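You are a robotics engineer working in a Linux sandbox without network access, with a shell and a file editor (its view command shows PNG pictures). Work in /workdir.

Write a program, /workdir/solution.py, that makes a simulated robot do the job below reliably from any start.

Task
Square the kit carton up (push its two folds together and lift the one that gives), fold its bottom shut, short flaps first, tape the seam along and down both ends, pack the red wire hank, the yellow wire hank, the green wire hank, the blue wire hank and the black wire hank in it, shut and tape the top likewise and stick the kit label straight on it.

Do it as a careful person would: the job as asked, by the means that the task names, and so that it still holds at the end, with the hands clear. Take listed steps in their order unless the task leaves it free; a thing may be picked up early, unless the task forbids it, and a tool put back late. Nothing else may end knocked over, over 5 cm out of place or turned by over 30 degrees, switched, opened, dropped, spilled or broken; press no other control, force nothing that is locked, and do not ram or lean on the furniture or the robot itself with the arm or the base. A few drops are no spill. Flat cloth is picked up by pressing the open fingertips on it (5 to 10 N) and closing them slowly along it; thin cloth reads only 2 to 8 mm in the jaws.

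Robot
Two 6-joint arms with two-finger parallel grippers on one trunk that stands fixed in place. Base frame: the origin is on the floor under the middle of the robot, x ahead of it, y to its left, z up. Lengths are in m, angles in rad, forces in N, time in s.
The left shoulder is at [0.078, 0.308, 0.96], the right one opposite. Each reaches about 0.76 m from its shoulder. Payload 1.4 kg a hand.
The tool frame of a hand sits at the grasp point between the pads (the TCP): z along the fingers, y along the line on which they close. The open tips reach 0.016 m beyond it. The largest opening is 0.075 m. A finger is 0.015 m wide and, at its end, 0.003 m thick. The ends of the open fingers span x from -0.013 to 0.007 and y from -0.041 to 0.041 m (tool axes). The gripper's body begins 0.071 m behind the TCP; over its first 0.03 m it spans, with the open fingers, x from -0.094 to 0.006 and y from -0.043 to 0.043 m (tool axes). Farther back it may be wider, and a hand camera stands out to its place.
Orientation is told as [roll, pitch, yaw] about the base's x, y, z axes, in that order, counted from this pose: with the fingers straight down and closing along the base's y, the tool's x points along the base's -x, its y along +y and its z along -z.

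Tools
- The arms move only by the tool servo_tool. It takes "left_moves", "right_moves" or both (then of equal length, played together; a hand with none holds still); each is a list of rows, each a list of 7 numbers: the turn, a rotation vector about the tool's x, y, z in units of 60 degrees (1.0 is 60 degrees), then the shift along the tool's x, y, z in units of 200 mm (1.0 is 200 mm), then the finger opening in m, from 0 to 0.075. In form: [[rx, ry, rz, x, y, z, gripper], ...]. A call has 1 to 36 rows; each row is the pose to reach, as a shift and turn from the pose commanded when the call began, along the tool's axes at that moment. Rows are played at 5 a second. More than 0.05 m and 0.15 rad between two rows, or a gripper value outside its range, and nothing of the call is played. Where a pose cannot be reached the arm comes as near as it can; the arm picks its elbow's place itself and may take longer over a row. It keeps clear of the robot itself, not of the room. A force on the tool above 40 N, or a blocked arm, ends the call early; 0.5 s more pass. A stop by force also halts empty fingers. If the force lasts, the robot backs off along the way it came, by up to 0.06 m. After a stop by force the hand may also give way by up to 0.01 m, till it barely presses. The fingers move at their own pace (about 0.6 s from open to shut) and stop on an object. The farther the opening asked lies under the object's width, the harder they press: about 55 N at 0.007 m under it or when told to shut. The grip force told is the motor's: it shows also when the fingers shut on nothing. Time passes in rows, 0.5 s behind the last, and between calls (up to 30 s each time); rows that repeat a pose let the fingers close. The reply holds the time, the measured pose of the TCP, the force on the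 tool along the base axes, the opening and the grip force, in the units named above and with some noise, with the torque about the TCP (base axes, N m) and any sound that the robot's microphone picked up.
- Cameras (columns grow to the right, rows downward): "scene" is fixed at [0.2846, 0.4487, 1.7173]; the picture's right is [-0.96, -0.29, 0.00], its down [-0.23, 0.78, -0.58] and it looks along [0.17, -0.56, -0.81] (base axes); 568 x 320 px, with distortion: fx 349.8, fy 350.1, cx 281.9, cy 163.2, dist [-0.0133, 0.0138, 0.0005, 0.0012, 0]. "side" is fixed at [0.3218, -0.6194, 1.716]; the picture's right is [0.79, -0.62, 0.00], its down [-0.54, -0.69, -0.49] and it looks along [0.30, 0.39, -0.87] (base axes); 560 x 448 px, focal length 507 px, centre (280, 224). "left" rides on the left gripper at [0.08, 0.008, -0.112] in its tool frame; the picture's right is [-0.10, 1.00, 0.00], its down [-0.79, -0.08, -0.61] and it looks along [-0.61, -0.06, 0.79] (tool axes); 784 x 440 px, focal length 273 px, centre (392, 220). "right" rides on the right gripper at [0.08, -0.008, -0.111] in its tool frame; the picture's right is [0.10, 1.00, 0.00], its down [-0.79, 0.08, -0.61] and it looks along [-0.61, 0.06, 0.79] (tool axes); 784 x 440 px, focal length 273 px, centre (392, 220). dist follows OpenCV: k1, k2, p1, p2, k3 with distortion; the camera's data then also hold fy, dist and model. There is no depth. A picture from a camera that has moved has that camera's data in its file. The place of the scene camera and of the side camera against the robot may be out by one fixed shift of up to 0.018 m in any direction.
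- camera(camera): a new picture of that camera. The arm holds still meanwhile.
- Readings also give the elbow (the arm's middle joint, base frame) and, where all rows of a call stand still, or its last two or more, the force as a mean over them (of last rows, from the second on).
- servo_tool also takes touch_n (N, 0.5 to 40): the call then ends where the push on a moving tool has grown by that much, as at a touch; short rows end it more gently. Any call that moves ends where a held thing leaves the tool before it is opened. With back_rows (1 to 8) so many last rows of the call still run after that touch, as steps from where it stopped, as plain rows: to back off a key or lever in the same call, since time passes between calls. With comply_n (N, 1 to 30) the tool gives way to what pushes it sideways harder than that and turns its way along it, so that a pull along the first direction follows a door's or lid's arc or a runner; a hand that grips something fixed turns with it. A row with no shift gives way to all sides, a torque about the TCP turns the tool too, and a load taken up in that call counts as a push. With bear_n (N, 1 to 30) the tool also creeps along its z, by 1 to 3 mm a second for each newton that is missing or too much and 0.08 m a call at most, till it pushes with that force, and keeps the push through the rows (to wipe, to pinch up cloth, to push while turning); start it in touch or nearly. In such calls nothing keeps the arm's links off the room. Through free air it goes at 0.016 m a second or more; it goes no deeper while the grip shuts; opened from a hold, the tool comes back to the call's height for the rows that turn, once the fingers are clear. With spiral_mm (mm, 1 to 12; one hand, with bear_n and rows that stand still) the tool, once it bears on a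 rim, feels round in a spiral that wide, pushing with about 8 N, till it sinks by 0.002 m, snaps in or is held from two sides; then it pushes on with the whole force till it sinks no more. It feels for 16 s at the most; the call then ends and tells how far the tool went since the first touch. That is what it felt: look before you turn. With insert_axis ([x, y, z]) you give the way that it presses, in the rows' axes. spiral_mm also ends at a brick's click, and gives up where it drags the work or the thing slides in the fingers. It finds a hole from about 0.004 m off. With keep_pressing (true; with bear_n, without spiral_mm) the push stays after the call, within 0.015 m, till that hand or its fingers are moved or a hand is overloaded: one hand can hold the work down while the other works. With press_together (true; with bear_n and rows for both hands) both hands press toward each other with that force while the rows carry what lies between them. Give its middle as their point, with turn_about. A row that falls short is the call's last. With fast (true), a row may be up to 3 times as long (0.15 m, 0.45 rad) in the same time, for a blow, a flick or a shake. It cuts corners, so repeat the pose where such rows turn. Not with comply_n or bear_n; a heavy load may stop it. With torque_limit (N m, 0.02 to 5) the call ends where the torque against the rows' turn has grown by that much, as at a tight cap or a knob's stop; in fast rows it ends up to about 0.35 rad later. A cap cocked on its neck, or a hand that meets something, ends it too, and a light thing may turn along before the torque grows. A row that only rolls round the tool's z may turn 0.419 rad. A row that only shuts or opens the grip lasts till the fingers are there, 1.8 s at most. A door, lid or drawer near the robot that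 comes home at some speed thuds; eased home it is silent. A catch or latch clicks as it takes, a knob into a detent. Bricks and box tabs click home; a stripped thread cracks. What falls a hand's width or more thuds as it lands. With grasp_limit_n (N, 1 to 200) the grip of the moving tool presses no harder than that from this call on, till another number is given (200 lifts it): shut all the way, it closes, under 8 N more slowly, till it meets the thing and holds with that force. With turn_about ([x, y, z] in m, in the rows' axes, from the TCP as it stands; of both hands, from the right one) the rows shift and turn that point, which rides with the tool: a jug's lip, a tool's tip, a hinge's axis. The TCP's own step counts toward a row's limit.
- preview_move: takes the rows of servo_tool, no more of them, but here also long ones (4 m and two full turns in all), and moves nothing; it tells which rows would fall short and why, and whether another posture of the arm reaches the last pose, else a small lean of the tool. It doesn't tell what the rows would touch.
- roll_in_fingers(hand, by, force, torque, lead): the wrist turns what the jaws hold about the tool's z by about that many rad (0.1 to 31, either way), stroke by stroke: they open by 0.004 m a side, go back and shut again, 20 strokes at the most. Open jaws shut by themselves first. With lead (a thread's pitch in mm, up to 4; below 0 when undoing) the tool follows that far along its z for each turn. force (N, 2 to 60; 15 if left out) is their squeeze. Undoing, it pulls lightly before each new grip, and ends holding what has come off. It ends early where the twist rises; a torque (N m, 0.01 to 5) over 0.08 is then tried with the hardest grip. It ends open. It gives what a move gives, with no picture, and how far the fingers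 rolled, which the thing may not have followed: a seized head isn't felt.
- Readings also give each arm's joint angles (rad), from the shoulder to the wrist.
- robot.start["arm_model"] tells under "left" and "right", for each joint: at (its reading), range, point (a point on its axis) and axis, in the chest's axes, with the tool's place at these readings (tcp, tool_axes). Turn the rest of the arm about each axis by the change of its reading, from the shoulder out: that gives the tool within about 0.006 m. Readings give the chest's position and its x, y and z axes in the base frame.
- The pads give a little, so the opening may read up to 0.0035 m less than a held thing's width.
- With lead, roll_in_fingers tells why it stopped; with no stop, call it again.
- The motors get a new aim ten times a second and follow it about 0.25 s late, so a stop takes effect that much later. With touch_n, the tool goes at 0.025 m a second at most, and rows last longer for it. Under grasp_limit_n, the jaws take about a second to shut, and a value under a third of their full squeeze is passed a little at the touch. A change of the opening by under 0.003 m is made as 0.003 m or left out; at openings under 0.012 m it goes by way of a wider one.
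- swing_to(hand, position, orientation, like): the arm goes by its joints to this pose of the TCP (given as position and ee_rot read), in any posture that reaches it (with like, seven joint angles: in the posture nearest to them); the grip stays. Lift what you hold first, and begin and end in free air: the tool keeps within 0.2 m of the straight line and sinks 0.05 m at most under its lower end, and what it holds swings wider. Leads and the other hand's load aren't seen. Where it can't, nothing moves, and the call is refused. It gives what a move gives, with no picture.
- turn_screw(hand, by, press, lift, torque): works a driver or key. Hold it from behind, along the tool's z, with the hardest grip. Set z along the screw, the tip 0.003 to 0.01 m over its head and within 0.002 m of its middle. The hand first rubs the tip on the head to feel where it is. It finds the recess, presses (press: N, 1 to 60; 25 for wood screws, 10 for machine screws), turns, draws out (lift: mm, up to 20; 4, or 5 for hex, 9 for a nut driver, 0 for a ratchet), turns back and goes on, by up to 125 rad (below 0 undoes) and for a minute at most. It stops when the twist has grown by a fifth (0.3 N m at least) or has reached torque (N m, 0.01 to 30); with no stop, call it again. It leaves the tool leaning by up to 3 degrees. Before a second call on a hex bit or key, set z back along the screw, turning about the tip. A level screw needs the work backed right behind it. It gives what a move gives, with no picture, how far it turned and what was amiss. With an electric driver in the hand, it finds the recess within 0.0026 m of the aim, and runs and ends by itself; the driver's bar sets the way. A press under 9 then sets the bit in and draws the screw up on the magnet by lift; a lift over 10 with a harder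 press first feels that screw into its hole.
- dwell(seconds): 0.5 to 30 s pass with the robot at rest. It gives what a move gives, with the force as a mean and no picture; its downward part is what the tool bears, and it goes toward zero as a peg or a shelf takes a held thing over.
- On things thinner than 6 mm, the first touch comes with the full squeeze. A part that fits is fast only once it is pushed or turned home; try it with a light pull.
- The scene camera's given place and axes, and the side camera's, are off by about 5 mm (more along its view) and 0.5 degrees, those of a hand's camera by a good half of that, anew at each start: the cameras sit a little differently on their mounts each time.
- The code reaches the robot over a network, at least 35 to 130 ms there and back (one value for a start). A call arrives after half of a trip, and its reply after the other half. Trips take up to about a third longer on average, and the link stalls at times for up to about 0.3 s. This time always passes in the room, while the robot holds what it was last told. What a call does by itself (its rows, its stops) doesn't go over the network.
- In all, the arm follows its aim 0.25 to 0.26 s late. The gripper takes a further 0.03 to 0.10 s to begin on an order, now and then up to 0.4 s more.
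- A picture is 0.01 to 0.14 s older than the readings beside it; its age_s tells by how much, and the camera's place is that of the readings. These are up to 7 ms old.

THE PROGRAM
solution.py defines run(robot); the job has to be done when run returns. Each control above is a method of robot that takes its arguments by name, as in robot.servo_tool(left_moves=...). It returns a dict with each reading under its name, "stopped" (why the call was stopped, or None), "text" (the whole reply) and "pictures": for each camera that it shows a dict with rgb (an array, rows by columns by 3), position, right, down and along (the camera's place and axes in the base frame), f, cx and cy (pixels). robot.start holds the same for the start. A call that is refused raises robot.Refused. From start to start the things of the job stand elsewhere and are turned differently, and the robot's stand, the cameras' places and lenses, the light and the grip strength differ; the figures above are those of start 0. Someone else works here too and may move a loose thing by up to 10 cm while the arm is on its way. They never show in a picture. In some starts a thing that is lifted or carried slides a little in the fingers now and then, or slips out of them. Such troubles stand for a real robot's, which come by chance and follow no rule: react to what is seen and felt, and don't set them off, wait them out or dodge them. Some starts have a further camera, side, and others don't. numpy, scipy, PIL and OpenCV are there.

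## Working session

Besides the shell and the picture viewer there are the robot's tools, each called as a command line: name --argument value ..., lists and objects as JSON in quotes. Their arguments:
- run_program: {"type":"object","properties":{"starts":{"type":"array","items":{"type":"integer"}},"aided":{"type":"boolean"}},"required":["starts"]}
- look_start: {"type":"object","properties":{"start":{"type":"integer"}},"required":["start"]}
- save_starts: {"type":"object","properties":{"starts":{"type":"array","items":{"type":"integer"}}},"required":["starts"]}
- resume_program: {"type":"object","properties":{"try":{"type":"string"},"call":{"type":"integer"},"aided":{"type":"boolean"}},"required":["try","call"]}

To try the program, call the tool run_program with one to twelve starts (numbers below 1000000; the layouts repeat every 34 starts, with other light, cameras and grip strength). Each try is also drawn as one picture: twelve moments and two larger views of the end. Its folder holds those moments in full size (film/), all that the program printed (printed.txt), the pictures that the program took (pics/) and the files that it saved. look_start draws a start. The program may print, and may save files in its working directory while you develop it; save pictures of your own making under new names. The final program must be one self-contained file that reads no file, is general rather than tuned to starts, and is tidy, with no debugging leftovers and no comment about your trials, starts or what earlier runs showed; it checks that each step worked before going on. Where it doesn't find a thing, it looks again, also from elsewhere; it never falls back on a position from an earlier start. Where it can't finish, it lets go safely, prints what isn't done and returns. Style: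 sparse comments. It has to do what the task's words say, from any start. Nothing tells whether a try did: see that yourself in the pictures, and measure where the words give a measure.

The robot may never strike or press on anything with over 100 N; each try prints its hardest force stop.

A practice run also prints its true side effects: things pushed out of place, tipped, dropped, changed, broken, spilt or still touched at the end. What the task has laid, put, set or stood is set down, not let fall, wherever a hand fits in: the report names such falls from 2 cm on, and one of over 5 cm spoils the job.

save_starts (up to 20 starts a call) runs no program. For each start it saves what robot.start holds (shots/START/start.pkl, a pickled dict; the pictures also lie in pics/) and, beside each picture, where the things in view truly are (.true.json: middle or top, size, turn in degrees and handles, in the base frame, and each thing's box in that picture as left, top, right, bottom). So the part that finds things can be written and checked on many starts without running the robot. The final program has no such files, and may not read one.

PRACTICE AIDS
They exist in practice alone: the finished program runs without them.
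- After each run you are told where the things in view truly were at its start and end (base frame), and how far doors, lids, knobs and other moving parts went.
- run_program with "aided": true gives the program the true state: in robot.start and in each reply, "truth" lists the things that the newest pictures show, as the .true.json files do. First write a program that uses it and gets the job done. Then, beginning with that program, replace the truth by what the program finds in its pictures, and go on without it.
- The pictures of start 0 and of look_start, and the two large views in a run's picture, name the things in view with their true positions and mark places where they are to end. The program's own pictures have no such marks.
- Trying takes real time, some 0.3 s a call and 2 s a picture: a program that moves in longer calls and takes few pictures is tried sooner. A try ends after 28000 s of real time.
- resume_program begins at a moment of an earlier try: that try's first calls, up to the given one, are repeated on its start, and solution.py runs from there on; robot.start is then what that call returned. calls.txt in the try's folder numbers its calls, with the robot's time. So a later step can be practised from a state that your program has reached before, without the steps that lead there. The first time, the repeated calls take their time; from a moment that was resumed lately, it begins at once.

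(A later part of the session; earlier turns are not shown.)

run_program --starts '[169,156,170,165,160,183,146,142,158,151,196,155]'

```text
start 169: the program ran to its end; ended at 787 s after 500 calls; force stops 0; side effects: none; picture: runs/114_start169/film.png
truly, at the start (base frame, m): kit carton middle [0.342, -0.102, 0.742], turned -79.0 degrees; wire hank middle [0.307, 0.076, 0.753], turned -59.0 degrees; kit carton inside top [0.303, -0.11, 0.813], turned -79.0 degrees; wire hank middle [0.314, 0.349, 0.753], turned 154.0 degrees; wire hank middle [0.3, 0.186, 0.753], turned 95.0 degrees; wire hank middle [0.529, 0.041, 0.753], turned -3.0 degrees; wire hank middle [0.397, 0.238, 0.753], turned -99.0 degrees; kit label middle [0.484, 0.204, 0.815], turned -114.0 degrees; kit carton left bottom flap middle [0.26, -0.087, 0.748], turned to 0.0 degrees (shut 90.0, open 0.0); kit carton left wall middle [0.336, -0.073, 0.748], turned to 2.0 degrees (shut 90.0, open 0.0); kit carton front bottom flap middle [0.262, -0.117, 0.742], turned to 0.0 degrees (shut 90.0, open 0.0); kit carton left top flap middle [0.412, -0.058, 0.748], turned to 0.0 degrees (shut 90.0, open 0.0); kit carton front top flap middle [0.422, -0.087, 0.742], turned to 0.0 degrees (shut 90.0, open 0.0); label feeder middle [0.518, 0.188, 0.777], turned -114.0 degrees; kit carton back bottom flap middle [0.288, -0.255, 0.751], turned to 0.0 degrees (shut 90.0, open 0.0); kit carton back wall middle [0.368, -0.24, 0.751], turned to 178.0 degrees (shut 90.0, open 0.0)
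truly, at the end (base frame, m): kit carton middle [0.454, -0.077, 0.787], turned 7.0 degrees; kit label middle [0.462, -0.179, 0.835], turned -81.0 degrees; kit carton left top flap middle [0.395, -0.158, 0.829], turned to 90.3 degrees (shut 90.0, open 0.0); kit carton back top flap middle [0.463, -0.185, 0.833], turned to 90.2 degrees (shut 90.0, open 0.0); kit carton left wall middle [0.359, -0.161, 0.787], turned to 91.5 degrees (shut 90.0, open 0.0); kit carton back wall middle [0.467, -0.22, 0.787], turned to 88.5 degrees (shut 90.0, open 0.0); kit carton front top flap middle [0.458, -0.113, 0.833], turned to 90.3 degrees (shut 90.0, open 0.0); kit carton right top flap middle [0.526, -0.14, 0.827], turned to 93.8 degrees (shut 90.0, open 0.0); label feeder middle [0.518, 0.188, 0.777], turned -114.0 degrees; kit carton right wall middle [0.561, -0.137, 0.787], turned to 91.5 degrees (shut 90.0, open 0.0); red tape gun middle [0.509, -0.553, 0.769], turned 1.0 degrees
truly, parts that move: kit carton left bottom flap turns from 90 (shut) to 0 (open) degrees: 0 at the start, 0 to 158 on the way, 89.8 at the end; kit carton left wall turns from 90 (shut) to 0 (open) degrees: 2 at the start, 2 to 100.3 on the way, 91.5 at the end; kit carton front bottom flap turns from 90 (shut) to 0 (open) degrees: 0 at the start, 0 to 90.5 on the way, 90 at the end; kit carton left top flap turns from 90 (shut) to 0 (open) degrees: 0 at the start, 0 to 152.2 on the way, 90.3 at the end; kit carton front top flap turns from 90 (shut) to 0 (open) degrees: 0 at the start, -21.5 to 90.5 on the way, 90.3 at the end; kit carton back bottom flap turns from 90 (shut) to 0 (open) degrees: 0 at the start, -19.2 to 90.6 on the way, 90 at the end; kit carton back wall turns from 90 (shut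) to 0 (open) degrees: 178 at the start, 45 to 178 on the way, 88.5 at the end; kit carton back top flap turns from 90 (shut) to 0 (open) degrees: 0 at the start, -2.3 to 90.4 on the way, 90.2 at the end
Done: find the things
Done: square the carton up
Done: fold its bottom shut
Done: tape its bottom
Done: pack the hanks
Done: fold its top shut
Done: tape its top
Done: stick the label on
Done: leave the tape gun in its place

start 156: the program ran to its end; ended at 812 s after 520 calls; force stops 0; side effects: none; picture: runs/114_start156/film.png
truly, at the start (base frame, m): kit carton middle [0.497, -0.131, 0.742], turned -83.0 degrees; wire hank middle [0.654, -0.028, 0.753], turned -131.0 degrees; kit carton inside top [0.458, -0.136, 0.813], turned -83.0 degrees; wire hank middle [0.385, 0.316, 0.753], turned -86.0 degrees; wire hank middle [0.45, 0.219, 0.753], turned 1.0 degrees; wire hank middle [0.305, -0.012, 0.753], turned -103.0 degrees; wire hank middle [0.444, 0.095, 0.753], turned 32.0 degrees; kit label middle [0.598, 0.135, 0.815], turned -96.0 degrees; kit carton left bottom flap middle [0.416, -0.111, 0.748], turned to 0.0 degrees (shut 90.0, open 0.0); kit carton front bottom flap middle [0.416, -0.142, 0.742], turned to 0.0 degrees (shut 90.0, open 0.0); kit carton back bottom flap middle [0.434, -0.281, 0.751], turned to 0.0 degrees (shut 90.0, open 0.0); kit carton left wall middle [0.493, -0.102, 0.748], turned to 2.0 degrees (shut 90.0, open 0.0); label feeder middle [0.636, 0.13, 0.777], turned -96.0 degrees; kit carton back wall middle [0.515, -0.27, 0.751], turned to 178.0 degrees (shut 90.0, open 0.0); kit carton left top flap middle [0.57, -0.092, 0.748], turned to 0.0 degrees (shut 90.0, open 0.0); kit carton front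 top flap middle [0.578, -0.121, 0.742], turned to 0.0 degrees (shut 90.0, open 0.0)
truly, at the end (base frame, m): kit carton middle [0.457, -0.07, 0.787], turned 5.0 degrees; kit label middle [0.466, -0.181, 0.835], turned -85.0 degrees; kit carton left top flap middle [0.396, -0.148, 0.829], turned to 90.9 degrees (shut 90.0, open 0.0); kit carton back top flap middle [0.464, -0.178, 0.833], turned to 90.4 degrees (shut 90.0, open 0.0); kit carton left wall middle [0.36, -0.15, 0.787], turned to 90.3 degrees (shut 90.0, open 0.0); kit carton back wall middle [0.467, -0.214, 0.787], turned to 89.7 degrees (shut 90.0, open 0.0); kit carton front top flap middle [0.459, -0.106, 0.833], turned to 90.4 degrees (shut 90.0, open 0.0); kit carton right top flap middle [0.528, -0.137, 0.827], turned to 93.4 degrees (shut 90.0, open 0.0); kit carton right wall middle [0.563, -0.134, 0.787], turned to 90.3 degrees (shut 90.0, open 0.0); red tape gun middle [0.463, -0.53, 0.769], turned 7.0 degrees; label feeder middle [0.636, 0.131, 0.777], turned -96.0 degrees
truly, parts that move: kit carton left bottom flap turns from 90 (shut) to 0 (open) degrees: 0 at the start, 0 to 157.3 on the way, 89.9 at the end; kit carton front bottom flap turns from 90 (shut) to 0 (open) degrees: 0 at the start, -1.9 to 90.5 on the way, 90 at the end; kit carton back bottom flap turns from 90 (shut) to 0 (open) degrees: 0 at the start, -23.5 to 90.6 on the way, 90 at the end; kit carton left wall turns from 90 (shut) to 0 (open) degrees: 2 at the start, 2 to 98.9 on the way, 90.3 at the end; kit carton back wall turns from 90 (shut) to 0 (open) degrees: 178 at the start, 45 to 178 on the way, 89.7 at the end; kit carton left top flap turns from 90 (shut) to 0 (open) degrees: 0 at the start, 0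 to 151.6 on the way, 90.9 at the end; kit carton front top flap turns from 90 (shut) to 0 (open) degrees: 0 at the start, -1.2 to 90.6 on the way, 90.4 at the end; kit carton back top flap turns from 90 (shut) to 0 (open) degrees: 0 at the start, -2.1 to 90.7 on the way, 90.4 at the end
Done: find the things
Done: square the carton up
Done: fold its bottom shut
Done: tape its bottom
Done: pack the hanks
Done: fold its top shut
Done: tape its top
Done: stick the label on
Done: leave the tape gun in its place

start 170: the program ran to its end; ended at 1167 s after 766 calls; force stops 0; side effects: none; picture: runs/114_start170/film.png
truly, at the start (base frame, m): kit carton middle [0.487, -0.304, 0.742], turned -66.0 degrees; wire hank middle [0.512, 0.037, 0.753], turned -13.0 degrees; kit carton inside top [0.451, -0.32, 0.813], turned -66.0 degrees; wire hank middle [0.521, 0.194, 0.753], turned -65.0 degrees; wire hank middle [0.437, 0.031, 0.753], turned -93.0 degrees; wire hank middle [0.429, -0.08, 0.753], turned 142.0 degrees; wire hank middle [0.656, 0.089, 0.753], turned 46.0 degrees; kit label middle [0.631, -0.057, 0.815], turned -72.0 degrees; kit carton left bottom flap middle [0.404, -0.309, 0.748], turned to 0.0 degrees (shut 90.0, open 0.0); kit carton front bottom flap middle [0.413, -0.338, 0.742], turned to 0.0 degrees (shut 90.0, open 0.0); kit carton left wall middle [0.474, -0.277, 0.748], turned to 2.0 degrees (shut 90.0, open 0.0); kit carton left top flap middle [0.545, -0.245, 0.748], turned to 0.0 degrees (shut 90.0, open 0.0); kit carton front top flap middle [0.561, -0.271, 0.742], turned to 0.0 degrees (shut 90.0, open 0.0); kit carton back bottom flap middle [0.47, -0.465, 0.751], turned to 0.0 degrees (shut 90.0, open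 0.0); kit carton back wall middle [0.544, -0.432, 0.751], turned to 178.0 degrees (shut 90.0, open 0.0); kit carton right bottom flap middle [0.486, -0.491, 0.744], turned to -0.0 degrees (shut 90.0, open 0.0)
truly, at the end (base frame, m): kit carton middle [0.446, -0.104, 0.787], turned -4.0 degrees; kit label middle [0.436, -0.214, 0.835], turned -97.0 degrees; kit carton left top flap middle [0.376, -0.171, 0.828], turned to 91.2 degrees (shut 90.0, open 0.0); kit carton back top flap middle [0.439, -0.212, 0.833], turned to 90.4 degrees (shut 90.0, open 0.0); kit carton left wall middle [0.34, -0.169, 0.787], turned to 89.8 degrees (shut 90.0, open 0.0); kit carton back wall middle [0.437, -0.247, 0.787], turned to 90.2 degrees (shut 90.0, open 0.0); kit carton front top flap middle [0.444, -0.14, 0.833], turned to 90.3 degrees (shut 90.0, open 0.0); kit carton right top flap middle [0.508, -0.18, 0.827], turned to 93.5 degrees (shut 90.0, open 0.0); kit carton right wall middle [0.543, -0.183, 0.787], turned to 89.8 degrees (shut 90.0, open 0.0); red tape gun middle [0.558, -0.547, 0.769], turned 30.0 degrees; tote middle [0.568, 0.547, 0.782], turned -90.0 degrees
truly, parts that move: kit carton left bottom flap turns from 90 (shut) to 0 (open) degrees: 0 at the start, 0 to 159 on the way, 89.7 at the end; kit carton front bottom flap turns from 90 (shut) to 0 (open) degrees: 0 at the start, -1.6 to 90.6 on the way, 90 at the end; kit carton left wall turns from 90 (shut) to 0 (open) degrees: 2 at the start, 2 to 96.4 on the way, 89.8 at the end; kit carton left top flap turns from 90 (shut) to 0 (open) degrees: 0 at the start, 0 to 153.8 on the way, 91.2 at the end; kit carton front top flap turns from 90 (shut) to 0 (open) degrees: 0 at the start, -0.3 to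 90.6 on the way, 90.3 at the end; kit carton back bottom flap turns from 90 (shut) to 0 (open) degrees: 0 at the start, -22.5 to 90.7 on the way, 90 at the end; kit carton back wall turns from 90 (shut) to 0 (open) degrees: 178 at the start, 45 to 178 on the way, 90.2 at the end; kit carton right bottom flap turns from 90 (shut) to 0 (open) degrees: -0 at the start, -0 to 155.8 on the way, 89.9 at the end
Done: find the things
Done: square the carton up
Done: fold its bottom shut
Done: tape its bottom
Done: pack the hanks
Done: fold its top shut
Done: tape its top
Done: stick the label on
Done: leave the tape gun in its place

start 165: the program ran to its end; ended at 852 s after 556 calls; force stops 0; side effects: none; picture: runs/114_start165/film.png
truly, at the start (base frame, m): kit carton middle [0.504, -0.184, 0.742], turned -101.0 degrees; wire hank middle [0.388, -0.008, 0.753], turned 84.0 degrees; kit carton inside top [0.466, -0.177, 0.813], turned -101.0 degrees; wire hank middle [0.462, 0.191, 0.753], turned 87.0 degrees; wire hank middle [0.381, 0.11, 0.753], turned -95.0 degrees; wire hank middle [0.511, -0.003, 0.753], turned -176.0 degrees; wire hank middle [0.647, -0.008, 0.753], turned 158.0 degrees; kit label middle [0.598, 0.154, 0.815], turned -77.0 degrees; kit carton left bottom flap middle [0.434, -0.14, 0.748], turned to 0.0 degrees (shut 90.0, open 0.0); kit carton front bottom flap middle [0.425, -0.169, 0.742], turned to 0.0 degrees (shut 90.0, open 0.0); kit carton back bottom flap middle [0.398, -0.306, 0.751], turned to 0.0 degrees (shut 90.0, open 0.0); kit carton left wall middle [0.51, -0.154, 0.748], turned to 2.0 degrees (shut 90.0, open 0.0); kit carton right bottom flap middle [0.397, -0.337, 0.744], turned to -0.0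 degrees (shut 90.0, open 0.0); kit carton back wall middle [0.478, -0.321, 0.751], turned to 178.0 degrees (shut 90.0, open 0.0); tote middle [0.518, 0.647, 0.782], turned -90.0 degrees; kit carton right wall middle [0.473, -0.351, 0.744], turned to 2.0 degrees (shut 90.0, open 0.0)
truly, at the end (base frame, m): kit carton middle [0.434, -0.072, 0.787], turned 7.0 degrees; kit label middle [0.437, -0.179, 0.835], turned -82.0 degrees; kit carton left top flap middle [0.375, -0.152, 0.829], turned to 90.0 degrees (shut 90.0, open 0.0); kit carton back top flap middle [0.443, -0.179, 0.833], turned to 90.2 degrees (shut 90.0, open 0.0); kit carton left wall middle [0.34, -0.155, 0.787], turned to 91.7 degrees (shut 90.0, open 0.0); kit carton back wall middle [0.447, -0.215, 0.787], turned to 88.3 degrees (shut 90.0, open 0.0); kit carton front top flap middle [0.439, -0.107, 0.833], turned to 90.3 degrees (shut 90.0, open 0.0); kit carton right top flap middle [0.506, -0.134, 0.827], turned to 93.5 degrees (shut 90.0, open 0.0); kit carton right wall middle [0.542, -0.131, 0.787], turned to 91.7 degrees (shut 90.0, open 0.0); red tape gun middle [0.486, -0.532, 0.769], turned 8.0 degrees; label feeder middle [0.635, 0.163, 0.777], turned -77.0 degrees
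truly, parts that move: kit carton left bottom flap turns from 90 (shut) to 0 (open) degrees: 0 at the start, 0 to 156.1 on the way, 89.9 at the end; kit carton front bottom flap turns from 90 (shut) to 0 (open) degrees: 0 at the start, -1.5 to 90.4 on the way, 90 at the end; kit carton back bottom flap turns from 90 (shut) to 0 (open) degrees: 0 at the start, -22.8 to 90.5 on the way, 90 at the end; kit carton left wall turns from 90 (shut) to 0 (open) degrees: 2 at the start, 2 to 100 on the way, 91.7 at the end; kit carton right bottom flap turns from 90 (shut) to 0 (open) degrees: -0 at the start, -0 to 154.5 on the way, 89.7 at the end; kit carton back wall turns from 90 (shut) to 0 (open) degrees: 178 at the start, 45 to 178 on the way, 88.3 at the end; kit carton right wall turns from 90 (shut) to 0 (open) degrees: 2 at the start, 2 to 135 on the way, 91.7 at the end; kit carton left top flap turns from 90 (shut) to 0 (open) degrees: 0 at the start, 0 to 151.8 on the way, 90 at the end
Done: find the things
Done: square the carton up
Done: fold its bottom shut
Done: tape its bottom
Done: pack the hanks
Done: fold its top shut
Done: tape its top
Done: stick the label on
Done: leave the tape gun in its place

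start 160: the program ran to its end; ended at 869 s after 558 calls; force stops 0; side effects: none; picture: runs/114_start160/film.png
truly, at the start (base frame, m): kit carton middle [0.528, -0.192, 0.742], turned -78.0 degrees; wire hank middle [0.373, -0.063, 0.753], turned 153.0 degrees; kit carton inside top [0.49, -0.2, 0.813], turned -78.0 degrees; wire hank middle [0.681, 0.159, 0.753], turned 41.0 degrees; wire hank middle [0.527, 0.024, 0.753], turned -29.0 degrees; wire hank middle [0.376, 0.074, 0.753], turned -107.0 degrees; wire hank middle [0.489, 0.147, 0.753], turned -59.0 degrees; kit label middle [0.629, 0.005, 0.815], turned -84.0 degrees; kit carton left bottom flap middle [0.446, -0.179, 0.748], turned to 0.0 degrees (shut 90.0, open 0.0); kit carton front bottom flap middle [0.449, -0.209, 0.742], turned to 0.0 degrees (shut 90.0, open 0.0); kit carton back bottom flap middle [0.479, -0.346, 0.751], turned to 0.0 degrees (shut 90.0, open 0.0); kit carton left wall middle [0.522, -0.162, 0.748], turned to 2.0 degrees (shut 90.0, open 0.0); kit carton back wall middle [0.558, -0.328, 0.751], turned to 178.0 degrees (shut 90.0, open 0.0); kit carton left top flap middle [0.597, -0.146, 0.748], turned to 0.0 degrees (shut 90.0, open 0.0); kit carton front top flap middle [0.608, -0.174, 0.742], turned to 0.0 degrees (shut 90.0, open 0.0); tote middle [0.518, 0.697, 0.782], turned -90.0 degrees
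truly, at the end (base frame, m): kit carton middle [0.437, -0.061, 0.787], turned -3.0 degrees; kit label middle [0.429, -0.168, 0.835], turned -93.0 degrees; kit carton back top flap middle [0.431, -0.168, 0.833], turned to 90.2 degrees (shut 90.0, open 0.0); kit carton left top flap middle [0.367, -0.129, 0.829], turned to 90.0 degrees (shut 90.0, open 0.0); kit carton back wall middle [0.429, -0.204, 0.787], turned to 90.1 degrees (shut 90.0, open 0.0); kit carton left wall middle [0.332, -0.127, 0.787], turned to 89.9 degrees (shut 90.0, open 0.0); kit carton front top flap middle [0.435, -0.096, 0.833], turned to 90.3 degrees (shut 90.0, open 0.0); kit carton right top flap middle [0.5, -0.136, 0.827], turned to 93.9 degrees (shut 90.0, open 0.0); kit carton right wall middle [0.535, -0.138, 0.787], turned to 89.9 degrees (shut 90.0, open 0.0); red tape gun middle [0.537, -0.543, 0.769], turned 10.0 degrees
truly, parts that move: kit carton left bottom flap turns from 90 (shut) to 0 (open) degrees: 0 at the start, 0 to 154.6 on the way, 89.7 at the end; kit carton front bottom flap turns from 90 (shut) to 0 (open) degrees: 0 at the start, 0 to 90.4 on the way, 90 at the end; kit carton back bottom flap turns from 90 (shut) to 0 (open) degrees: 0 at the start, -22.1 to 90.5 on the way, 90 at the end; kit carton left wall turns from 90 (shut) to 0 (open) degrees: 2 at the start, 2 to 99.4 on the way, 89.9 at the end; kit carton back wall turns from 90 (shut) to 0 (open) degrees: 178 at the start, 45 to 178 on the way, 90.1 at the end; kit carton left top flap turns from 90 (shut) to 0 (open) degrees: 0 at the start, 0 to 147.4 on the way, 90 at the end; kit carton front top flap turns from 90 (shut) to 0 (open) degrees: 0 at the start, -1.5 to 90.6 on the way, 90.3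 at the end; kit carton back top flap turns from 90 (shut) to 0 (open) degrees: 0 at the start, -2.1 to 90.6 on the way, 90.2 at the end
Done: find the things
Done: square the carton up
Done: fold its bottom shut
Done: tape its bottom
Done: pack the hanks
Done: fold its top shut
Done: tape its top
Done: stick the label on
Done: leave the tape gun in its place

start 183: the program ran to its end; ended at 867 s after 561 calls; force stops 0; side effects: none; picture: runs/114_start183/film.png
truly, at the start (base frame, m): kit carton middle [0.473, -0.212, 0.742], turned -104.0 degrees; wire hank middle [0.496, -0.023, 0.753], turned -3.0 degrees; kit carton inside top [0.434, -0.203, 0.813], turned -104.0 degrees; wire hank middle [0.397, 0.005, 0.753], turned -28.0 degrees; wire hank middle [0.441, 0.198, 0.753], turned -26.0 degrees; wire hank middle [0.55, 0.064, 0.753], turned 172.0 degrees; wire hank middle [0.66, -0.106, 0.753], turned -174.0 degrees; kit label middle [0.645, 0.016, 0.815], turned -63.0 degrees; kit carton front bottom flap middle [0.394, -0.193, 0.742], turned to 0.0 degrees (shut 90.0, open 0.0); kit carton left bottom flap middle [0.404, -0.165, 0.748], turned to 0.0 degrees (shut 90.0, open 0.0); kit carton back bottom flap middle [0.361, -0.329, 0.751], turned to 0.0 degrees (shut 90.0, open 0.0); kit carton left wall middle [0.48, -0.183, 0.748], turned to 2.0 degrees (shut 90.0, open 0.0); kit carton back wall middle [0.44, -0.348, 0.751], turned to 178.0 degrees (shut 90.0, open 0.0); kit carton left top flap middle [0.555, -0.201, 0.748], turned to 0.0 degrees (shut 90.0, open 0.0); kit carton front top flap middle [0.552, -0.231, 0.742], turned to 0.0 degrees (shut 90.0, open 0.0); kit carton back top flap middle [0.519, -0.367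, 0.751], turned to 0.0 degrees (shut 90.0, open 0.0)
truly, at the end (base frame, m): kit carton middle [0.443, -0.089, 0.787], turned 5.0 degrees; kit label middle [0.448, -0.198, 0.835], turned -85.0 degrees; kit carton left top flap middle [0.382, -0.168, 0.829], turned to 89.9 degrees (shut 90.0, open 0.0); kit carton back top flap middle [0.45, -0.197, 0.833], turned to 90.3 degrees (shut 90.0, open 0.0); kit carton left wall middle [0.346, -0.17, 0.787], turned to 91.1 degrees (shut 90.0, open 0.0); kit carton back wall middle [0.453, -0.233, 0.787], turned to 88.9 degrees (shut 90.0, open 0.0); kit carton front top flap middle [0.446, -0.125, 0.833], turned to 90.1 degrees (shut 90.0, open 0.0); kit carton right top flap middle [0.514, -0.154, 0.827], turned to 93.5 degrees (shut 90.0, open 0.0); kit carton right wall middle [0.549, -0.152, 0.787], turned to 91.1 degrees (shut 90.0, open 0.0); tote middle [0.518, 0.597, 0.782], turned -90.0 degrees
truly, parts that move: kit carton front bottom flap turns from 90 (shut) to 0 (open) degrees: 0 at the start, 0 to 90.5 on the way, 90 at the end; kit carton left bottom flap turns from 90 (shut) to 0 (open) degrees: 0 at the start, 0 to 155.1 on the way, 89.7 at the end; kit carton back bottom flap turns from 90 (shut) to 0 (open) degrees: 0 at the start, -20.6 to 90.6 on the way, 90 at the end; kit carton left wall turns from 90 (shut) to 0 (open) degrees: 2 at the start, 2 to 99.3 on the way, 91.1 at the end; kit carton back wall turns from 90 (shut) to 0 (open) degrees: 178 at the start, 45 to 178 on the way, 88.9 at the end; kit carton left top flap turns from 90 (shut) to 0 (open) degrees: 0 at the start, 0 to 151.5 on the way, 89.9 at the end; kit carton front top flap turns from 90 (shut) to 0 (open) degrees: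 0 at the start, -1.5 to 90.5 on the way, 90.1 at the end; kit carton back top flap turns from 90 (shut) to 0 (open) degrees: 0 at the start, -2.2 to 90.5 on the way, 90.3 at the end
Done: find the things
Done: square the carton up
Done: fold its bottom shut
Done: tape its bottom
Done: pack the hanks
Done: fold its top shut
Done: tape its top
Done: stick the label on
Done: leave the tape gun in its place

start 146: the program ran to its end; ended at 922 s after 617 calls; force stops 0; side effects: none; picture: runs/114_start146/film.png
truly, at the start (base frame, m): kit carton middle [0.334, -0.246, 0.742], turned -5.0 degrees; wire hank middle [0.324, -0.028, 0.753], turned 53.0 degrees; kit carton inside top [0.331, -0.286, 0.813], turned -5.0 degrees; wire hank middle [0.289, 0.094, 0.753], turned 92.0 degrees; wire hank middle [0.431, 0.225, 0.753], turned 66.0 degrees; wire hank middle [0.425, -0.06, 0.753], turned -174.0 degrees; wire hank middle [0.523, 0.05, 0.753], turned -174.0 degrees; kit label middle [0.508, -0.068, 0.815], turned -99.0 degrees; kit carton left top flap middle [0.31, -0.167, 0.748], turned to 0.0 degrees (shut 90.0, open 0.0); kit carton front top flap middle [0.341, -0.165, 0.742], turned to 0.0 degrees (shut 90.0, open 0.0); kit carton left wall middle [0.304, -0.244, 0.748], turned to 2.0 degrees (shut 90.0, open 0.0); tote middle [0.418, 0.597, 0.782], turned -90.0 degrees; kit carton left bottom flap middle [0.298, -0.321, 0.748], turned to 0.0 degrees (shut 90.0, open 0.0); kit carton front bottom flap middle [0.327, -0.328, 0.742], turned to 0.0 degrees (shut 90.0, open 0.0); kit carton back top flap middle [0.48, -0.177, 0.751], turned to 0.0 degrees (shut 90.0, open 0.0); kit carton back wall middle [0.473, -0.258, 0.751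], turned to 178.0 degrees (shut 90.0, open 0.0)
truly, at the end (base frame, m): kit carton middle [0.42, -0.165, 0.787], turned -10.0 degrees; kit label middle [0.395, -0.267, 0.835], turned -101.0 degrees; kit carton left top flap middle [0.341, -0.224, 0.829], turned to 90.0 degrees (shut 90.0, open 0.0); kit carton back top flap middle [0.399, -0.271, 0.833], turned to 90.3 degrees (shut 90.0, open 0.0); kit carton front top flap middle [0.414, -0.2, 0.833], turned to 90.3 degrees (shut 90.0, open 0.0); kit carton left wall middle [0.306, -0.218, 0.787], turned to 90.7 degrees (shut 90.0, open 0.0); kit carton back wall middle [0.392, -0.306, 0.787], turned to 89.3 degrees (shut 90.0, open 0.0); kit carton right top flap middle [0.471, -0.247, 0.827], turned to 93.4 degrees (shut 90.0, open 0.0); kit carton right wall middle [0.506, -0.254, 0.787], turned to 90.7 degrees (shut 90.0, open 0.0); red tape gun middle [0.465, -0.5, 0.769], turned 9.0 degrees; tote middle [0.418, 0.597, 0.782], turned -90.0 degrees; label feeder middle [0.546, -0.074, 0.777], turned -99.0 degrees
truly, parts that move: kit carton left top flap turns from 90 (shut) to 0 (open) degrees: 0 at the start, 0 to 151.3 on the way, 90 at the end; kit carton front top flap turns from 90 (shut) to 0 (open) degrees: 0 at the start, 0 to 90.5 on the way, 90.3 at the end; kit carton left wall turns from 90 (shut) to 0 (open) degrees: 2 at the start, 2 to 99.1 on the way, 90.7 at the end; kit carton left bottom flap turns from 90 (shut) to 0 (open) degrees: 0 at the start, 0 to 152.8 on the way, 89.7 at the end; kit carton front bottom flap turns from 90 (shut) to 0 (open) degrees: 0 at the start, -4.1 to 90.4 on the way, 90 at the end; kit carton back top flap turns from 90 (shut) to 0 (open) degrees: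 0 at the start, -3.4 to 90.6 on the way, 90.3 at the end; kit carton back wall turns from 90 (shut) to 0 (open) degrees: 178 at the start, 45 to 178 on the way, 89.3 at the end; kit carton right top flap turns from 90 (shut) to 0 (open) degrees: -0 at the start, -16.5 to 157.7 on the way, 93.4 at the end
Done: find the things
Done: square the carton up
Done: fold its bottom shut
Done: tape its bottom
Done: pack the hanks
Done: fold its top shut
Done: tape its top
Done: stick the label on
Done: leave the tape gun in its place

start 142: the program ran to its end; ended at 849 s after 546 calls; force stops 0; side effects: none; picture: runs/114_start142/film.png
truly, at the start (base frame, m): kit carton middle [0.512, -0.183, 0.742], turned -99.0 degrees; wire hank middle [0.515, 0.116, 0.753], turned -81.0 degrees; kit carton inside top [0.473, -0.177, 0.813], turned -99.0 degrees; wire hank middle [0.416, 0.112, 0.753], turned -105.0 degrees; wire hank middle [0.377, 0.285, 0.753], turned 23.0 degrees; wire hank middle [0.512, 0.019, 0.753], turned -29.0 degrees; wire hank middle [0.349, -0.069, 0.753], turned 39.0 degrees; kit label middle [0.627, 0.03, 0.815], turned -65.0 degrees; kit carton left bottom flap middle [0.44, -0.142, 0.748], turned to 0.0 degrees (shut 90.0, open 0.0); kit carton front bottom flap middle [0.432, -0.171, 0.742], turned to 0.0 degrees (shut 90.0, open 0.0); kit carton back bottom flap middle [0.41, -0.309, 0.751], turned to 0.0 degrees (shut 90.0, open 0.0); kit carton left wall middle [0.517, -0.153, 0.748], turned to 2.0 degrees (shut 90.0, open 0.0); kit carton right bottom flap middle [0.41, -0.339, 0.744], turned to -0.0 degrees (shut 90.0, open 0.0); kit carton back wall middle [0.491, -0.321, 0.751], turned to 178.0 degrees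 (shut 90.0, open 0.0); kit carton right wall middle [0.486, -0.351, 0.744], turned to 2.0 degrees (shut 90.0, open 0.0); kit carton left top flap middle [0.593, -0.165, 0.748], turned to 0.0 degrees (shut 90.0, open 0.0)
truly, at the end (base frame, m): kit carton middle [0.424, -0.078, 0.787], turned 9.0 degrees; kit label middle [0.435, -0.183, 0.835], turned -81.0 degrees; kit carton left top flap middle [0.369, -0.16, 0.827], turned to 92.9 degrees (shut 90.0, open 0.0); kit carton back top flap middle [0.44, -0.185, 0.833], turned to 90.5 degrees (shut 90.0, open 0.0); kit carton left wall middle [0.334, -0.166, 0.787], turned to 90.3 degrees (shut 90.0, open 0.0); kit carton back wall middle [0.446, -0.22, 0.787], turned to 89.7 degrees (shut 90.0, open 0.0); kit carton front top flap middle [0.429, -0.114, 0.833], turned to 90.5 degrees (shut 90.0, open 0.0); kit carton right top flap middle [0.5, -0.139, 0.827], turned to 93.4 degrees (shut 90.0, open 0.0); kit carton right wall middle [0.535, -0.133, 0.787], turned to 90.3 degrees (shut 90.0, open 0.0)
truly, parts that move: kit carton left bottom flap turns from 90 (shut) to 0 (open) degrees: 0 at the start, 0 to 153.7 on the way, 89.7 at the end; kit carton front bottom flap turns from 90 (shut) to 0 (open) degrees: 0 at the start, -1.5 to 90.5 on the way, 90.2 at the end; kit carton back bottom flap turns from 90 (shut) to 0 (open) degrees: 0 at the start, -21.7 to 90.5 on the way, 90 at the end; kit carton left wall turns from 90 (shut) to 0 (open) degrees: 2 at the start, 2 to 100.6 on the way, 90.3 at the end; kit carton right bottom flap turns from 90 (shut) to 0 (open) degrees: -0 at the start, -0 to 154.6 on the way, 89.8 at the end; kit carton back wall turns from 90 (shut) to 0 (open) degrees: 178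 at the start, 45 to 178 on the way, 89.7 at the end; kit carton right wall turns from 90 (shut) to 0 (open) degrees: 2 at the start, 2 to 135 on the way, 90.3 at the end; kit carton left top flap turns from 90 (shut) to 0 (open) degrees: 0 at the start, 0 to 155.4 on the way, 92.9 at the end
Done: find the things
Done: square the carton up
Done: fold its bottom shut
Done: tape its bottom
Done: pack the hanks
Done: fold its top shut
Done: tape its top
Done: stick the label on
Done: leave the tape gun in its place

start 158: the program ran to its end; ended at 970 s after 611 calls; force stops 0; side effects: none; picture: runs/114_start158/film.png
truly, at the start (base frame, m): kit carton middle [0.55, -0.164, 0.742], turned -120.0 degrees; wire hank middle [0.506, 0.321, 0.753], turned -136.0 degrees; kit carton inside top [0.515, -0.143, 0.813], turned -120.0 degrees; wire hank middle [0.717, -0.043, 0.753], turned -18.0 degrees; wire hank middle [0.426, 0.216, 0.753], turned -47.0 degrees; wire hank middle [0.563, 0.128, 0.753], turned 73.0 degrees; wire hank middle [0.456, 0.11, 0.753], turned -6.0 degrees; kit label middle [0.716, 0.1, 0.815], turned -62.0 degrees; kit carton back bottom flap middle [0.409, -0.243, 0.751], turned to 0.0 degrees (shut 90.0, open 0.0); kit carton front bottom flap middle [0.48, -0.122, 0.742], turned to 0.0 degrees (shut 90.0, open 0.0); kit carton right bottom flap middle [0.397, -0.271, 0.744], turned to -0.0 degrees (shut 90.0, open 0.0); kit carton left bottom flap middle [0.498, -0.098, 0.748], turned to 0.0 degrees (shut 90.0, open 0.0); kit carton back wall middle [0.479, -0.284, 0.751], turned to 178.0 degrees (shut 90.0, open 0.0); kit carton left wall middle [0.565, -0.138, 0.748], turned to 2.0 degrees (shut 90.0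, open 0.0); kit carton back top flap middle [0.549, -0.325, 0.751], turned to 0.0 degrees (shut 90.0, open 0.0); kit carton front top flap middle [0.62, -0.205, 0.742], turned to 0.0 degrees (shut 90.0, open 0.0)
truly, at the end (base frame, m): kit carton middle [0.425, -0.074, 0.787], turned 11.0 degrees; kit label middle [0.445, -0.183, 0.835], turned -79.0 degrees; kit carton left top flap middle [0.373, -0.159, 0.829], turned to 89.8 degrees (shut 90.0, open 0.0); kit carton back top flap middle [0.443, -0.181, 0.833], turned to 90.2 degrees (shut 90.0, open 0.0); kit carton left wall middle [0.338, -0.165, 0.787], turned to 91.4 degrees (shut 90.0, open 0.0); kit carton back wall middle [0.45, -0.216, 0.787], turned to 88.6 degrees (shut 90.0, open 0.0); kit carton front top flap middle [0.432, -0.109, 0.833], turned to 90.1 degrees (shut 90.0, open 0.0); kit carton right top flap middle [0.502, -0.131, 0.827], turned to 92.8 degrees (shut 90.0, open 0.0); red tape gun middle [0.559, -0.524, 0.769], turned 29.0 degrees
truly, parts that move: kit carton back bottom flap turns from 90 (shut) to 0 (open) degrees: 0 at the start, -22.8 to 90.6 on the way, 90 at the end; kit carton front bottom flap turns from 90 (shut) to 0 (open) degrees: 0 at the start, -0.6 to 90.4 on the way, 90 at the end; kit carton right bottom flap turns from 90 (shut) to 0 (open) degrees: -0 at the start, -0 to 155.3 on the way, 89.9 at the end; kit carton left bottom flap turns from 90 (shut) to 0 (open) degrees: 0 at the start, 0 to 158.1 on the way, 89.9 at the end; kit carton back wall turns from 90 (shut) to 0 (open) degrees: 178 at the start, 45 to 178 on the way, 88.6 at the end; kit carton left wall turns from 90 (shut) to 0 (open) degrees: 2 at the start, 2 to 102.2 on the way, 91.4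 at the end; kit carton back top flap turns from 90 (shut) to 0 (open) degrees: 0 at the start, -2.2 to 90.4 on the way, 90.2 at the end; kit carton front top flap turns from 90 (shut) to 0 (open) degrees: 0 at the start, -1.5 to 90.5 on the way, 90.1 at the end
Done: find the things
Done: square the carton up
Done: fold its bottom shut
Done: tape its bottom
Done: pack the hanks
Done: fold its top shut
Done: tape its top
Done: stick the label on
Done: leave the tape gun in its place

start 151: the program ran to its end; ended at 859 s after 553 calls; force stops 0; side effects: none; picture: runs/114_start151/film.png
truly, at the start (base frame, m): kit carton middle [0.398, -0.177, 0.742], turned -90.0 degrees; wire hank middle [0.257, -0.043, 0.753], turned -42.0 degrees; kit carton inside top [0.358, -0.177, 0.813], turned -90.0 degrees; wire hank middle [0.288, 0.06, 0.753], turned -4.0 degrees; wire hank middle [0.39, 0.21, 0.753], turned -103.0 degrees; wire hank middle [0.47, -0.038, 0.753], turned -103.0 degrees; wire hank middle [0.404, 0.08, 0.753], turned 93.0 degrees; kit label middle [0.511, 0.073, 0.815], turned -90.0 degrees; kit carton left bottom flap middle [0.321, -0.147, 0.748], turned to 0.0 degrees (shut 90.0, open 0.0); kit carton front bottom flap middle [0.317, -0.177, 0.742], turned to 0.0 degrees (shut 90.0, open 0.0); kit carton left wall middle [0.398, -0.147, 0.748], turned to 2.0 degrees (shut 90.0, open 0.0); kit carton back bottom flap middle [0.317, -0.317, 0.751], turned to 0.0 degrees (shut 90.0, open 0.0); kit carton left top flap middle [0.475, -0.147, 0.748], turned to 0.0 degrees (shut 90.0, open 0.0); kit carton back wall middle [0.398, -0.317, 0.751], turned to 178.0 degrees (shut 90.0, open 0.0); kit carton front top flap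 middle [0.479, -0.177, 0.742], turned to 0.0 degrees (shut 90.0, open 0.0); kit carton right bottom flap middle [0.321, -0.347, 0.744], turned to -0.0 degrees (shut 90.0, open 0.0)
truly, at the end (base frame, m): kit carton middle [0.412, -0.195, 0.787], turned -175.0 degrees; kit label middle [0.405, -0.157, 0.835], turned -85.0 degrees; kit carton front top flap middle [0.408, -0.16, 0.833], turned to 90.3 degrees (shut 90.0, open 0.0); kit carton right top flap middle [0.341, -0.131, 0.827], turned to 93.3 degrees (shut 90.0, open 0.0); kit carton right wall middle [0.306, -0.132, 0.787], turned to 91.7 degrees (shut 90.0, open 0.0); kit carton back top flap middle [0.406, -0.087, 0.833], turned to 90.2 degrees (shut 90.0, open 0.0); kit carton left top flap middle [0.473, -0.116, 0.829], turned to 90.0 degrees (shut 90.0, open 0.0); kit carton back wall middle [0.403, -0.052, 0.787], turned to 88.3 degrees (shut 90.0, open 0.0); kit carton left wall middle [0.509, -0.114, 0.787], turned to 91.7 degrees (shut 90.0, open 0.0); red tape gun middle [0.415, -0.576, 0.769], turned 11.0 degrees; label feeder middle [0.549, 0.073, 0.777], turned -90.0 degrees; tote middle [0.418, 0.647, 0.782], turned -90.0 degrees
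truly, parts that move: kit carton left bottom flap turns from 90 (shut) to 0 (open) degrees: 0 at the start, 0 to 157.8 on the way, 89.7 at the end; kit carton front bottom flap turns from 90 (shut) to 0 (open) degrees: 0 at the start, -1.5 to 90.4 on the way, 90 at the end; kit carton left wall turns from 90 (shut) to 0 (open) degrees: 2 at the start, 2 to 101 on the way, 91.7 at the end; kit carton back bottom flap turns from 90 (shut) to 0 (open) degrees: 0 at the start, -22.8 to 90.5 on the way, 90 at the end; kit carton left top flap turns from 90 (shut) to 0 (open) degrees: 0 at the start, 0 to 148.4 on the way, 90 at the end; kit carton back wall turns from 90 (shut) to 0 (open) degrees: 178 at the start, 45 to 178 on the way, 88.3 at the end; kit carton front top flap turns from 90 (shut) to 0 (open) degrees: 0 at the start, -2.3 to 90.5 on the way, 90.3 at the end; kit carton right bottom flap turns from 90 (shut) to 0 (open) degrees: -0 at the start, -0 to 154 on the way, 89.7 at the end
Done: find the things
Done: square the carton up
Done: fold its bottom shut
Done: tape its bottom
Done: pack the hanks
Done: fold its top shut
Done: tape its top
Done: stick the label on
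Done: leave the tape gun in its place

start 196: the program ran to its end; ended at 718 s after 462 calls; force stops 0; side effects: none; picture: runs/114_start196/film.png
truly, at the start (base frame, m): kit carton middle [0.434, -0.233, 0.742], turned -80.0 degrees; wire hank middle [0.322, -0.048, 0.753], turned 76.0 degrees; kit carton inside top [0.395, -0.24, 0.813], turned -80.0 degrees; wire hank middle [0.399, 0.068, 0.753], turned 16.0 degrees; wire hank middle [0.277, 0.229, 0.753], turned 109.0 degrees; wire hank middle [0.429, -0.043, 0.753], turned 3.0 degrees; wire hank middle [0.287, 0.115, 0.753], turned 66.0 degrees; kit label middle [0.518, 0.059, 0.815], turned -100.0 degrees; kit carton left bottom flap middle [0.352, -0.217, 0.748], turned to 0.0 degrees (shut 90.0, open 0.0); kit carton front bottom flap middle [0.354, -0.247, 0.742], turned to 0.0 degrees (shut 90.0, open 0.0); kit carton left wall middle [0.428, -0.203, 0.748], turned to 2.0 degrees (shut 90.0, open 0.0); kit carton left top flap middle [0.504, -0.189, 0.748], turned to 0.0 degrees (shut 90.0, open 0.0); kit carton front top flap middle [0.513, -0.218, 0.742], turned to 0.0 degrees (shut 90.0, open 0.0); kit carton back bottom flap middle [0.379, -0.385, 0.751], turned to 0.0 degrees (shut 90.0, open 0.0); tote middle [0.418, 0.597, 0.782], turned -90.0 degrees; kit carton back wall middle [0.459, -0.37, 0.751], turned to 178.0 degrees (shut 90.0, open 0.0)
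truly, at the end (base frame, m): kit carton middle [0.425, -0.06, 0.787], turned 9.0 degrees; wire hank middle [0.453, -0.095, 0.759], turned 88.0 degrees; kit label middle [0.518, 0.059, 0.815], turned -100.0 degrees; kit carton back top flap middle [0.436, -0.174, 0.854], turned to 53.2 degrees (shut 90.0, open 0.0); kit carton left top flap middle [0.367, -0.143, 0.829], turned to 90.2 degrees (shut 90.0, open 0.0); kit carton left wall middle [0.332, -0.146, 0.787], turned to 92.6 degrees (shut 90.0, open 0.0); kit carton back wall middle [0.44, -0.202, 0.787], turned to 87.4 degrees (shut 90.0, open 0.0); kit carton front top flap middle [0.429, -0.088, 0.855], turned to 52.9 degrees (shut 90.0, open 0.0); kit carton right top flap middle [0.498, -0.119, 0.827], turned to 92.9 degrees (shut 90.0, open 0.0); kit carton right wall middle [0.533, -0.116, 0.787], turned to 92.6 degrees (shut 90.0, open 0.0); kit carton right bottom flap middle [0.498, -0.119, 0.745], turned to 89.7 degrees (shut 90.0, open 0.0); tote middle [0.418, 0.597, 0.782], turned -90.0 degrees; carton leaflet middle [0.685, -0.279, 0.873], turned -85.0 degrees; label feeder middle [0.556, 0.052, 0.777], turned -100.0 degrees
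truly, parts that move: kit carton left bottom flap turns from 90 (shut) to 0 (open) degrees: 0 at the start, 0 to 157.7 on the way, 89.7 at the end; kit carton front bottom flap turns from 90 (shut) to 0 (open) degrees: 0 at the start, 0 to 90.5 on the way, 90.2 at the end; kit carton left wall turns from 90 (shut) to 0 (open) degrees: 2 at the start, 2 to 99 on the way, 92.6 at the end; kit carton left top flap turns from 90 (shut) to 0 (open) degrees: 0 at the start, 0 to 152.3 on the way, 90.2 at the end; kit carton front top flap turns from 90 (shut) to 0 (open) degrees: 0 at the start, -1.5 to 90.4 on the way, 52.9 at the end; kit carton back bottom flap turns from 90 (shut) to 0 (open) degrees: 0 at the start, -23.9 to 90.5 on the way, 90 at the end; kit carton back wall turns from 90 (shut) to 0 (open) degrees: 178 at the start, 45 to 178 on the way, 87.4 at the end; kit carton back top flap turns from 90 (shut) to 0 (open) degrees: 0 at the start, -1.9 to 90.4 on the way, 53.2 at the end
Done: find the things
Done: square the carton up
Done: fold its bottom shut
Done: tape its bottom
Done: pack the hanks
Stopped, as the long flaps cannot be shut. Not done: fold its top shut, tape its top, stick the label on, leave the tape gun in its place

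start 155: the program ran to its end; ended at 812 s after 538 calls; force stops 0; side effects: none; picture: runs/114_start155/film.png
truly, at the start (base frame, m): kit carton middle [0.484, -0.234, 0.742], turned -76.0 degrees; wire hank middle [0.402, -0.026, 0.753], turned -106.0 degrees; kit carton inside top [0.446, -0.243, 0.813], turned -76.0 degrees; wire hank middle [0.518, 0.172, 0.753], turned -21.0 degrees; wire hank middle [0.401, 0.079, 0.753], turned -19.0 degrees; wire hank middle [0.545, -0.014, 0.753], turned -97.0 degrees; wire hank middle [0.371, 0.224, 0.753], turned 121.0 degrees; kit label middle [0.602, 0.126, 0.815], turned -97.0 degrees; kit carton left bottom flap middle [0.402, -0.223, 0.748], turned to 0.0 degrees (shut 90.0, open 0.0); kit carton front bottom flap middle [0.405, -0.253, 0.742], turned to 0.0 degrees (shut 90.0, open 0.0); kit carton left wall middle [0.477, -0.204, 0.748], turned to 2.0 degrees (shut 90.0, open 0.0); kit carton back bottom flap middle [0.439, -0.389, 0.751], turned to 0.0 degrees (shut 90.0, open 0.0); kit carton left top flap middle [0.552, -0.186, 0.748], turned to 0.0 degrees (shut 90.0, open 0.0); kit carton front top flap middle [0.563, -0.214, 0.742], turned to 0.0 degrees (shut 90.0, open 0.0); kit carton back wall middle [0.518, -0.37, 0.751], turned to 178.0 degrees (shut 90.0, open 0.0); kit carton back top flap middle [0.597, -0.35, 0.751], turned to 0.0 degrees (shut 90.0, open 0.0)
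truly, at the end (base frame, m): kit carton middle [0.455, -0.07, 0.787], turned 6.0 degrees; kit label middle [0.467, -0.175, 0.835], turned -82.0 degrees; kit carton left top flap middle [0.397, -0.149, 0.829], turned to 89.9 degrees (shut 90.0, open 0.0); kit carton back top flap middle [0.467, -0.177, 0.833], turned to 90.2 degrees (shut 90.0, open 0.0); kit carton left wall middle [0.361, -0.153, 0.787], turned to 89.8 degrees (shut 90.0, open 0.0); kit carton back wall middle [0.471, -0.213, 0.787], turned to 90.2 degrees (shut 90.0, open 0.0); kit carton front top flap middle [0.459, -0.106, 0.833], turned to 90.3 degrees (shut 90.0, open 0.0); kit carton right top flap middle [0.528, -0.134, 0.827], turned to 93.6 degrees (shut 90.0, open 0.0); kit carton right wall middle [0.564, -0.13, 0.787], turned to 89.8 degrees (shut 90.0, open 0.0); label feeder middle [0.64, 0.121, 0.777], turned -97.0 degrees
truly, parts that move: kit carton left bottom flap turns from 90 (shut) to 0 (open) degrees: 0 at the start, 0 to 153.3 on the way, 90 at the end; kit carton front bottom flap turns from 90 (shut) to 0 (open) degrees: 0 at the start, 0 to 90.5 on the way, 90 at the end; kit carton left wall turns from 90 (shut) to 0 (open) degrees: 2 at the start, 2 to 100.4 on the way, 89.8 at the end; kit carton back bottom flap turns from 90 (shut) to 0 (open) degrees: 0 at the start, -21.8 to 90.5 on the way, 90 at the end; kit carton left top flap turns from 90 (shut) to 0 (open) degrees: 0 at the start, 0 to 150.3 on the way, 89.9 at the end; kit carton front top flap turns from 90 (shut) to 0 (open) degrees: 0 at the start, -1 to 90.6 on the way, 90.3 at the end; kit carton back wall turns from 90 (shut) to 0 (open) degrees: 178 at the start, 45 to 178 on the way, 90.2 at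 the end; kit carton back top flap turns from 90 (shut) to 0 (open) degrees: 0 at the start, -2 to 90.6 on the way, 90.2 at the end
Done: find the things
Done: square the carton up
Done: fold its bottom shut
Done: tape its bottom
Done: pack the hanks
Done: fold its top shut
Done: tape its top
Done: stick the label on
Done: leave the tape gun in its place
```

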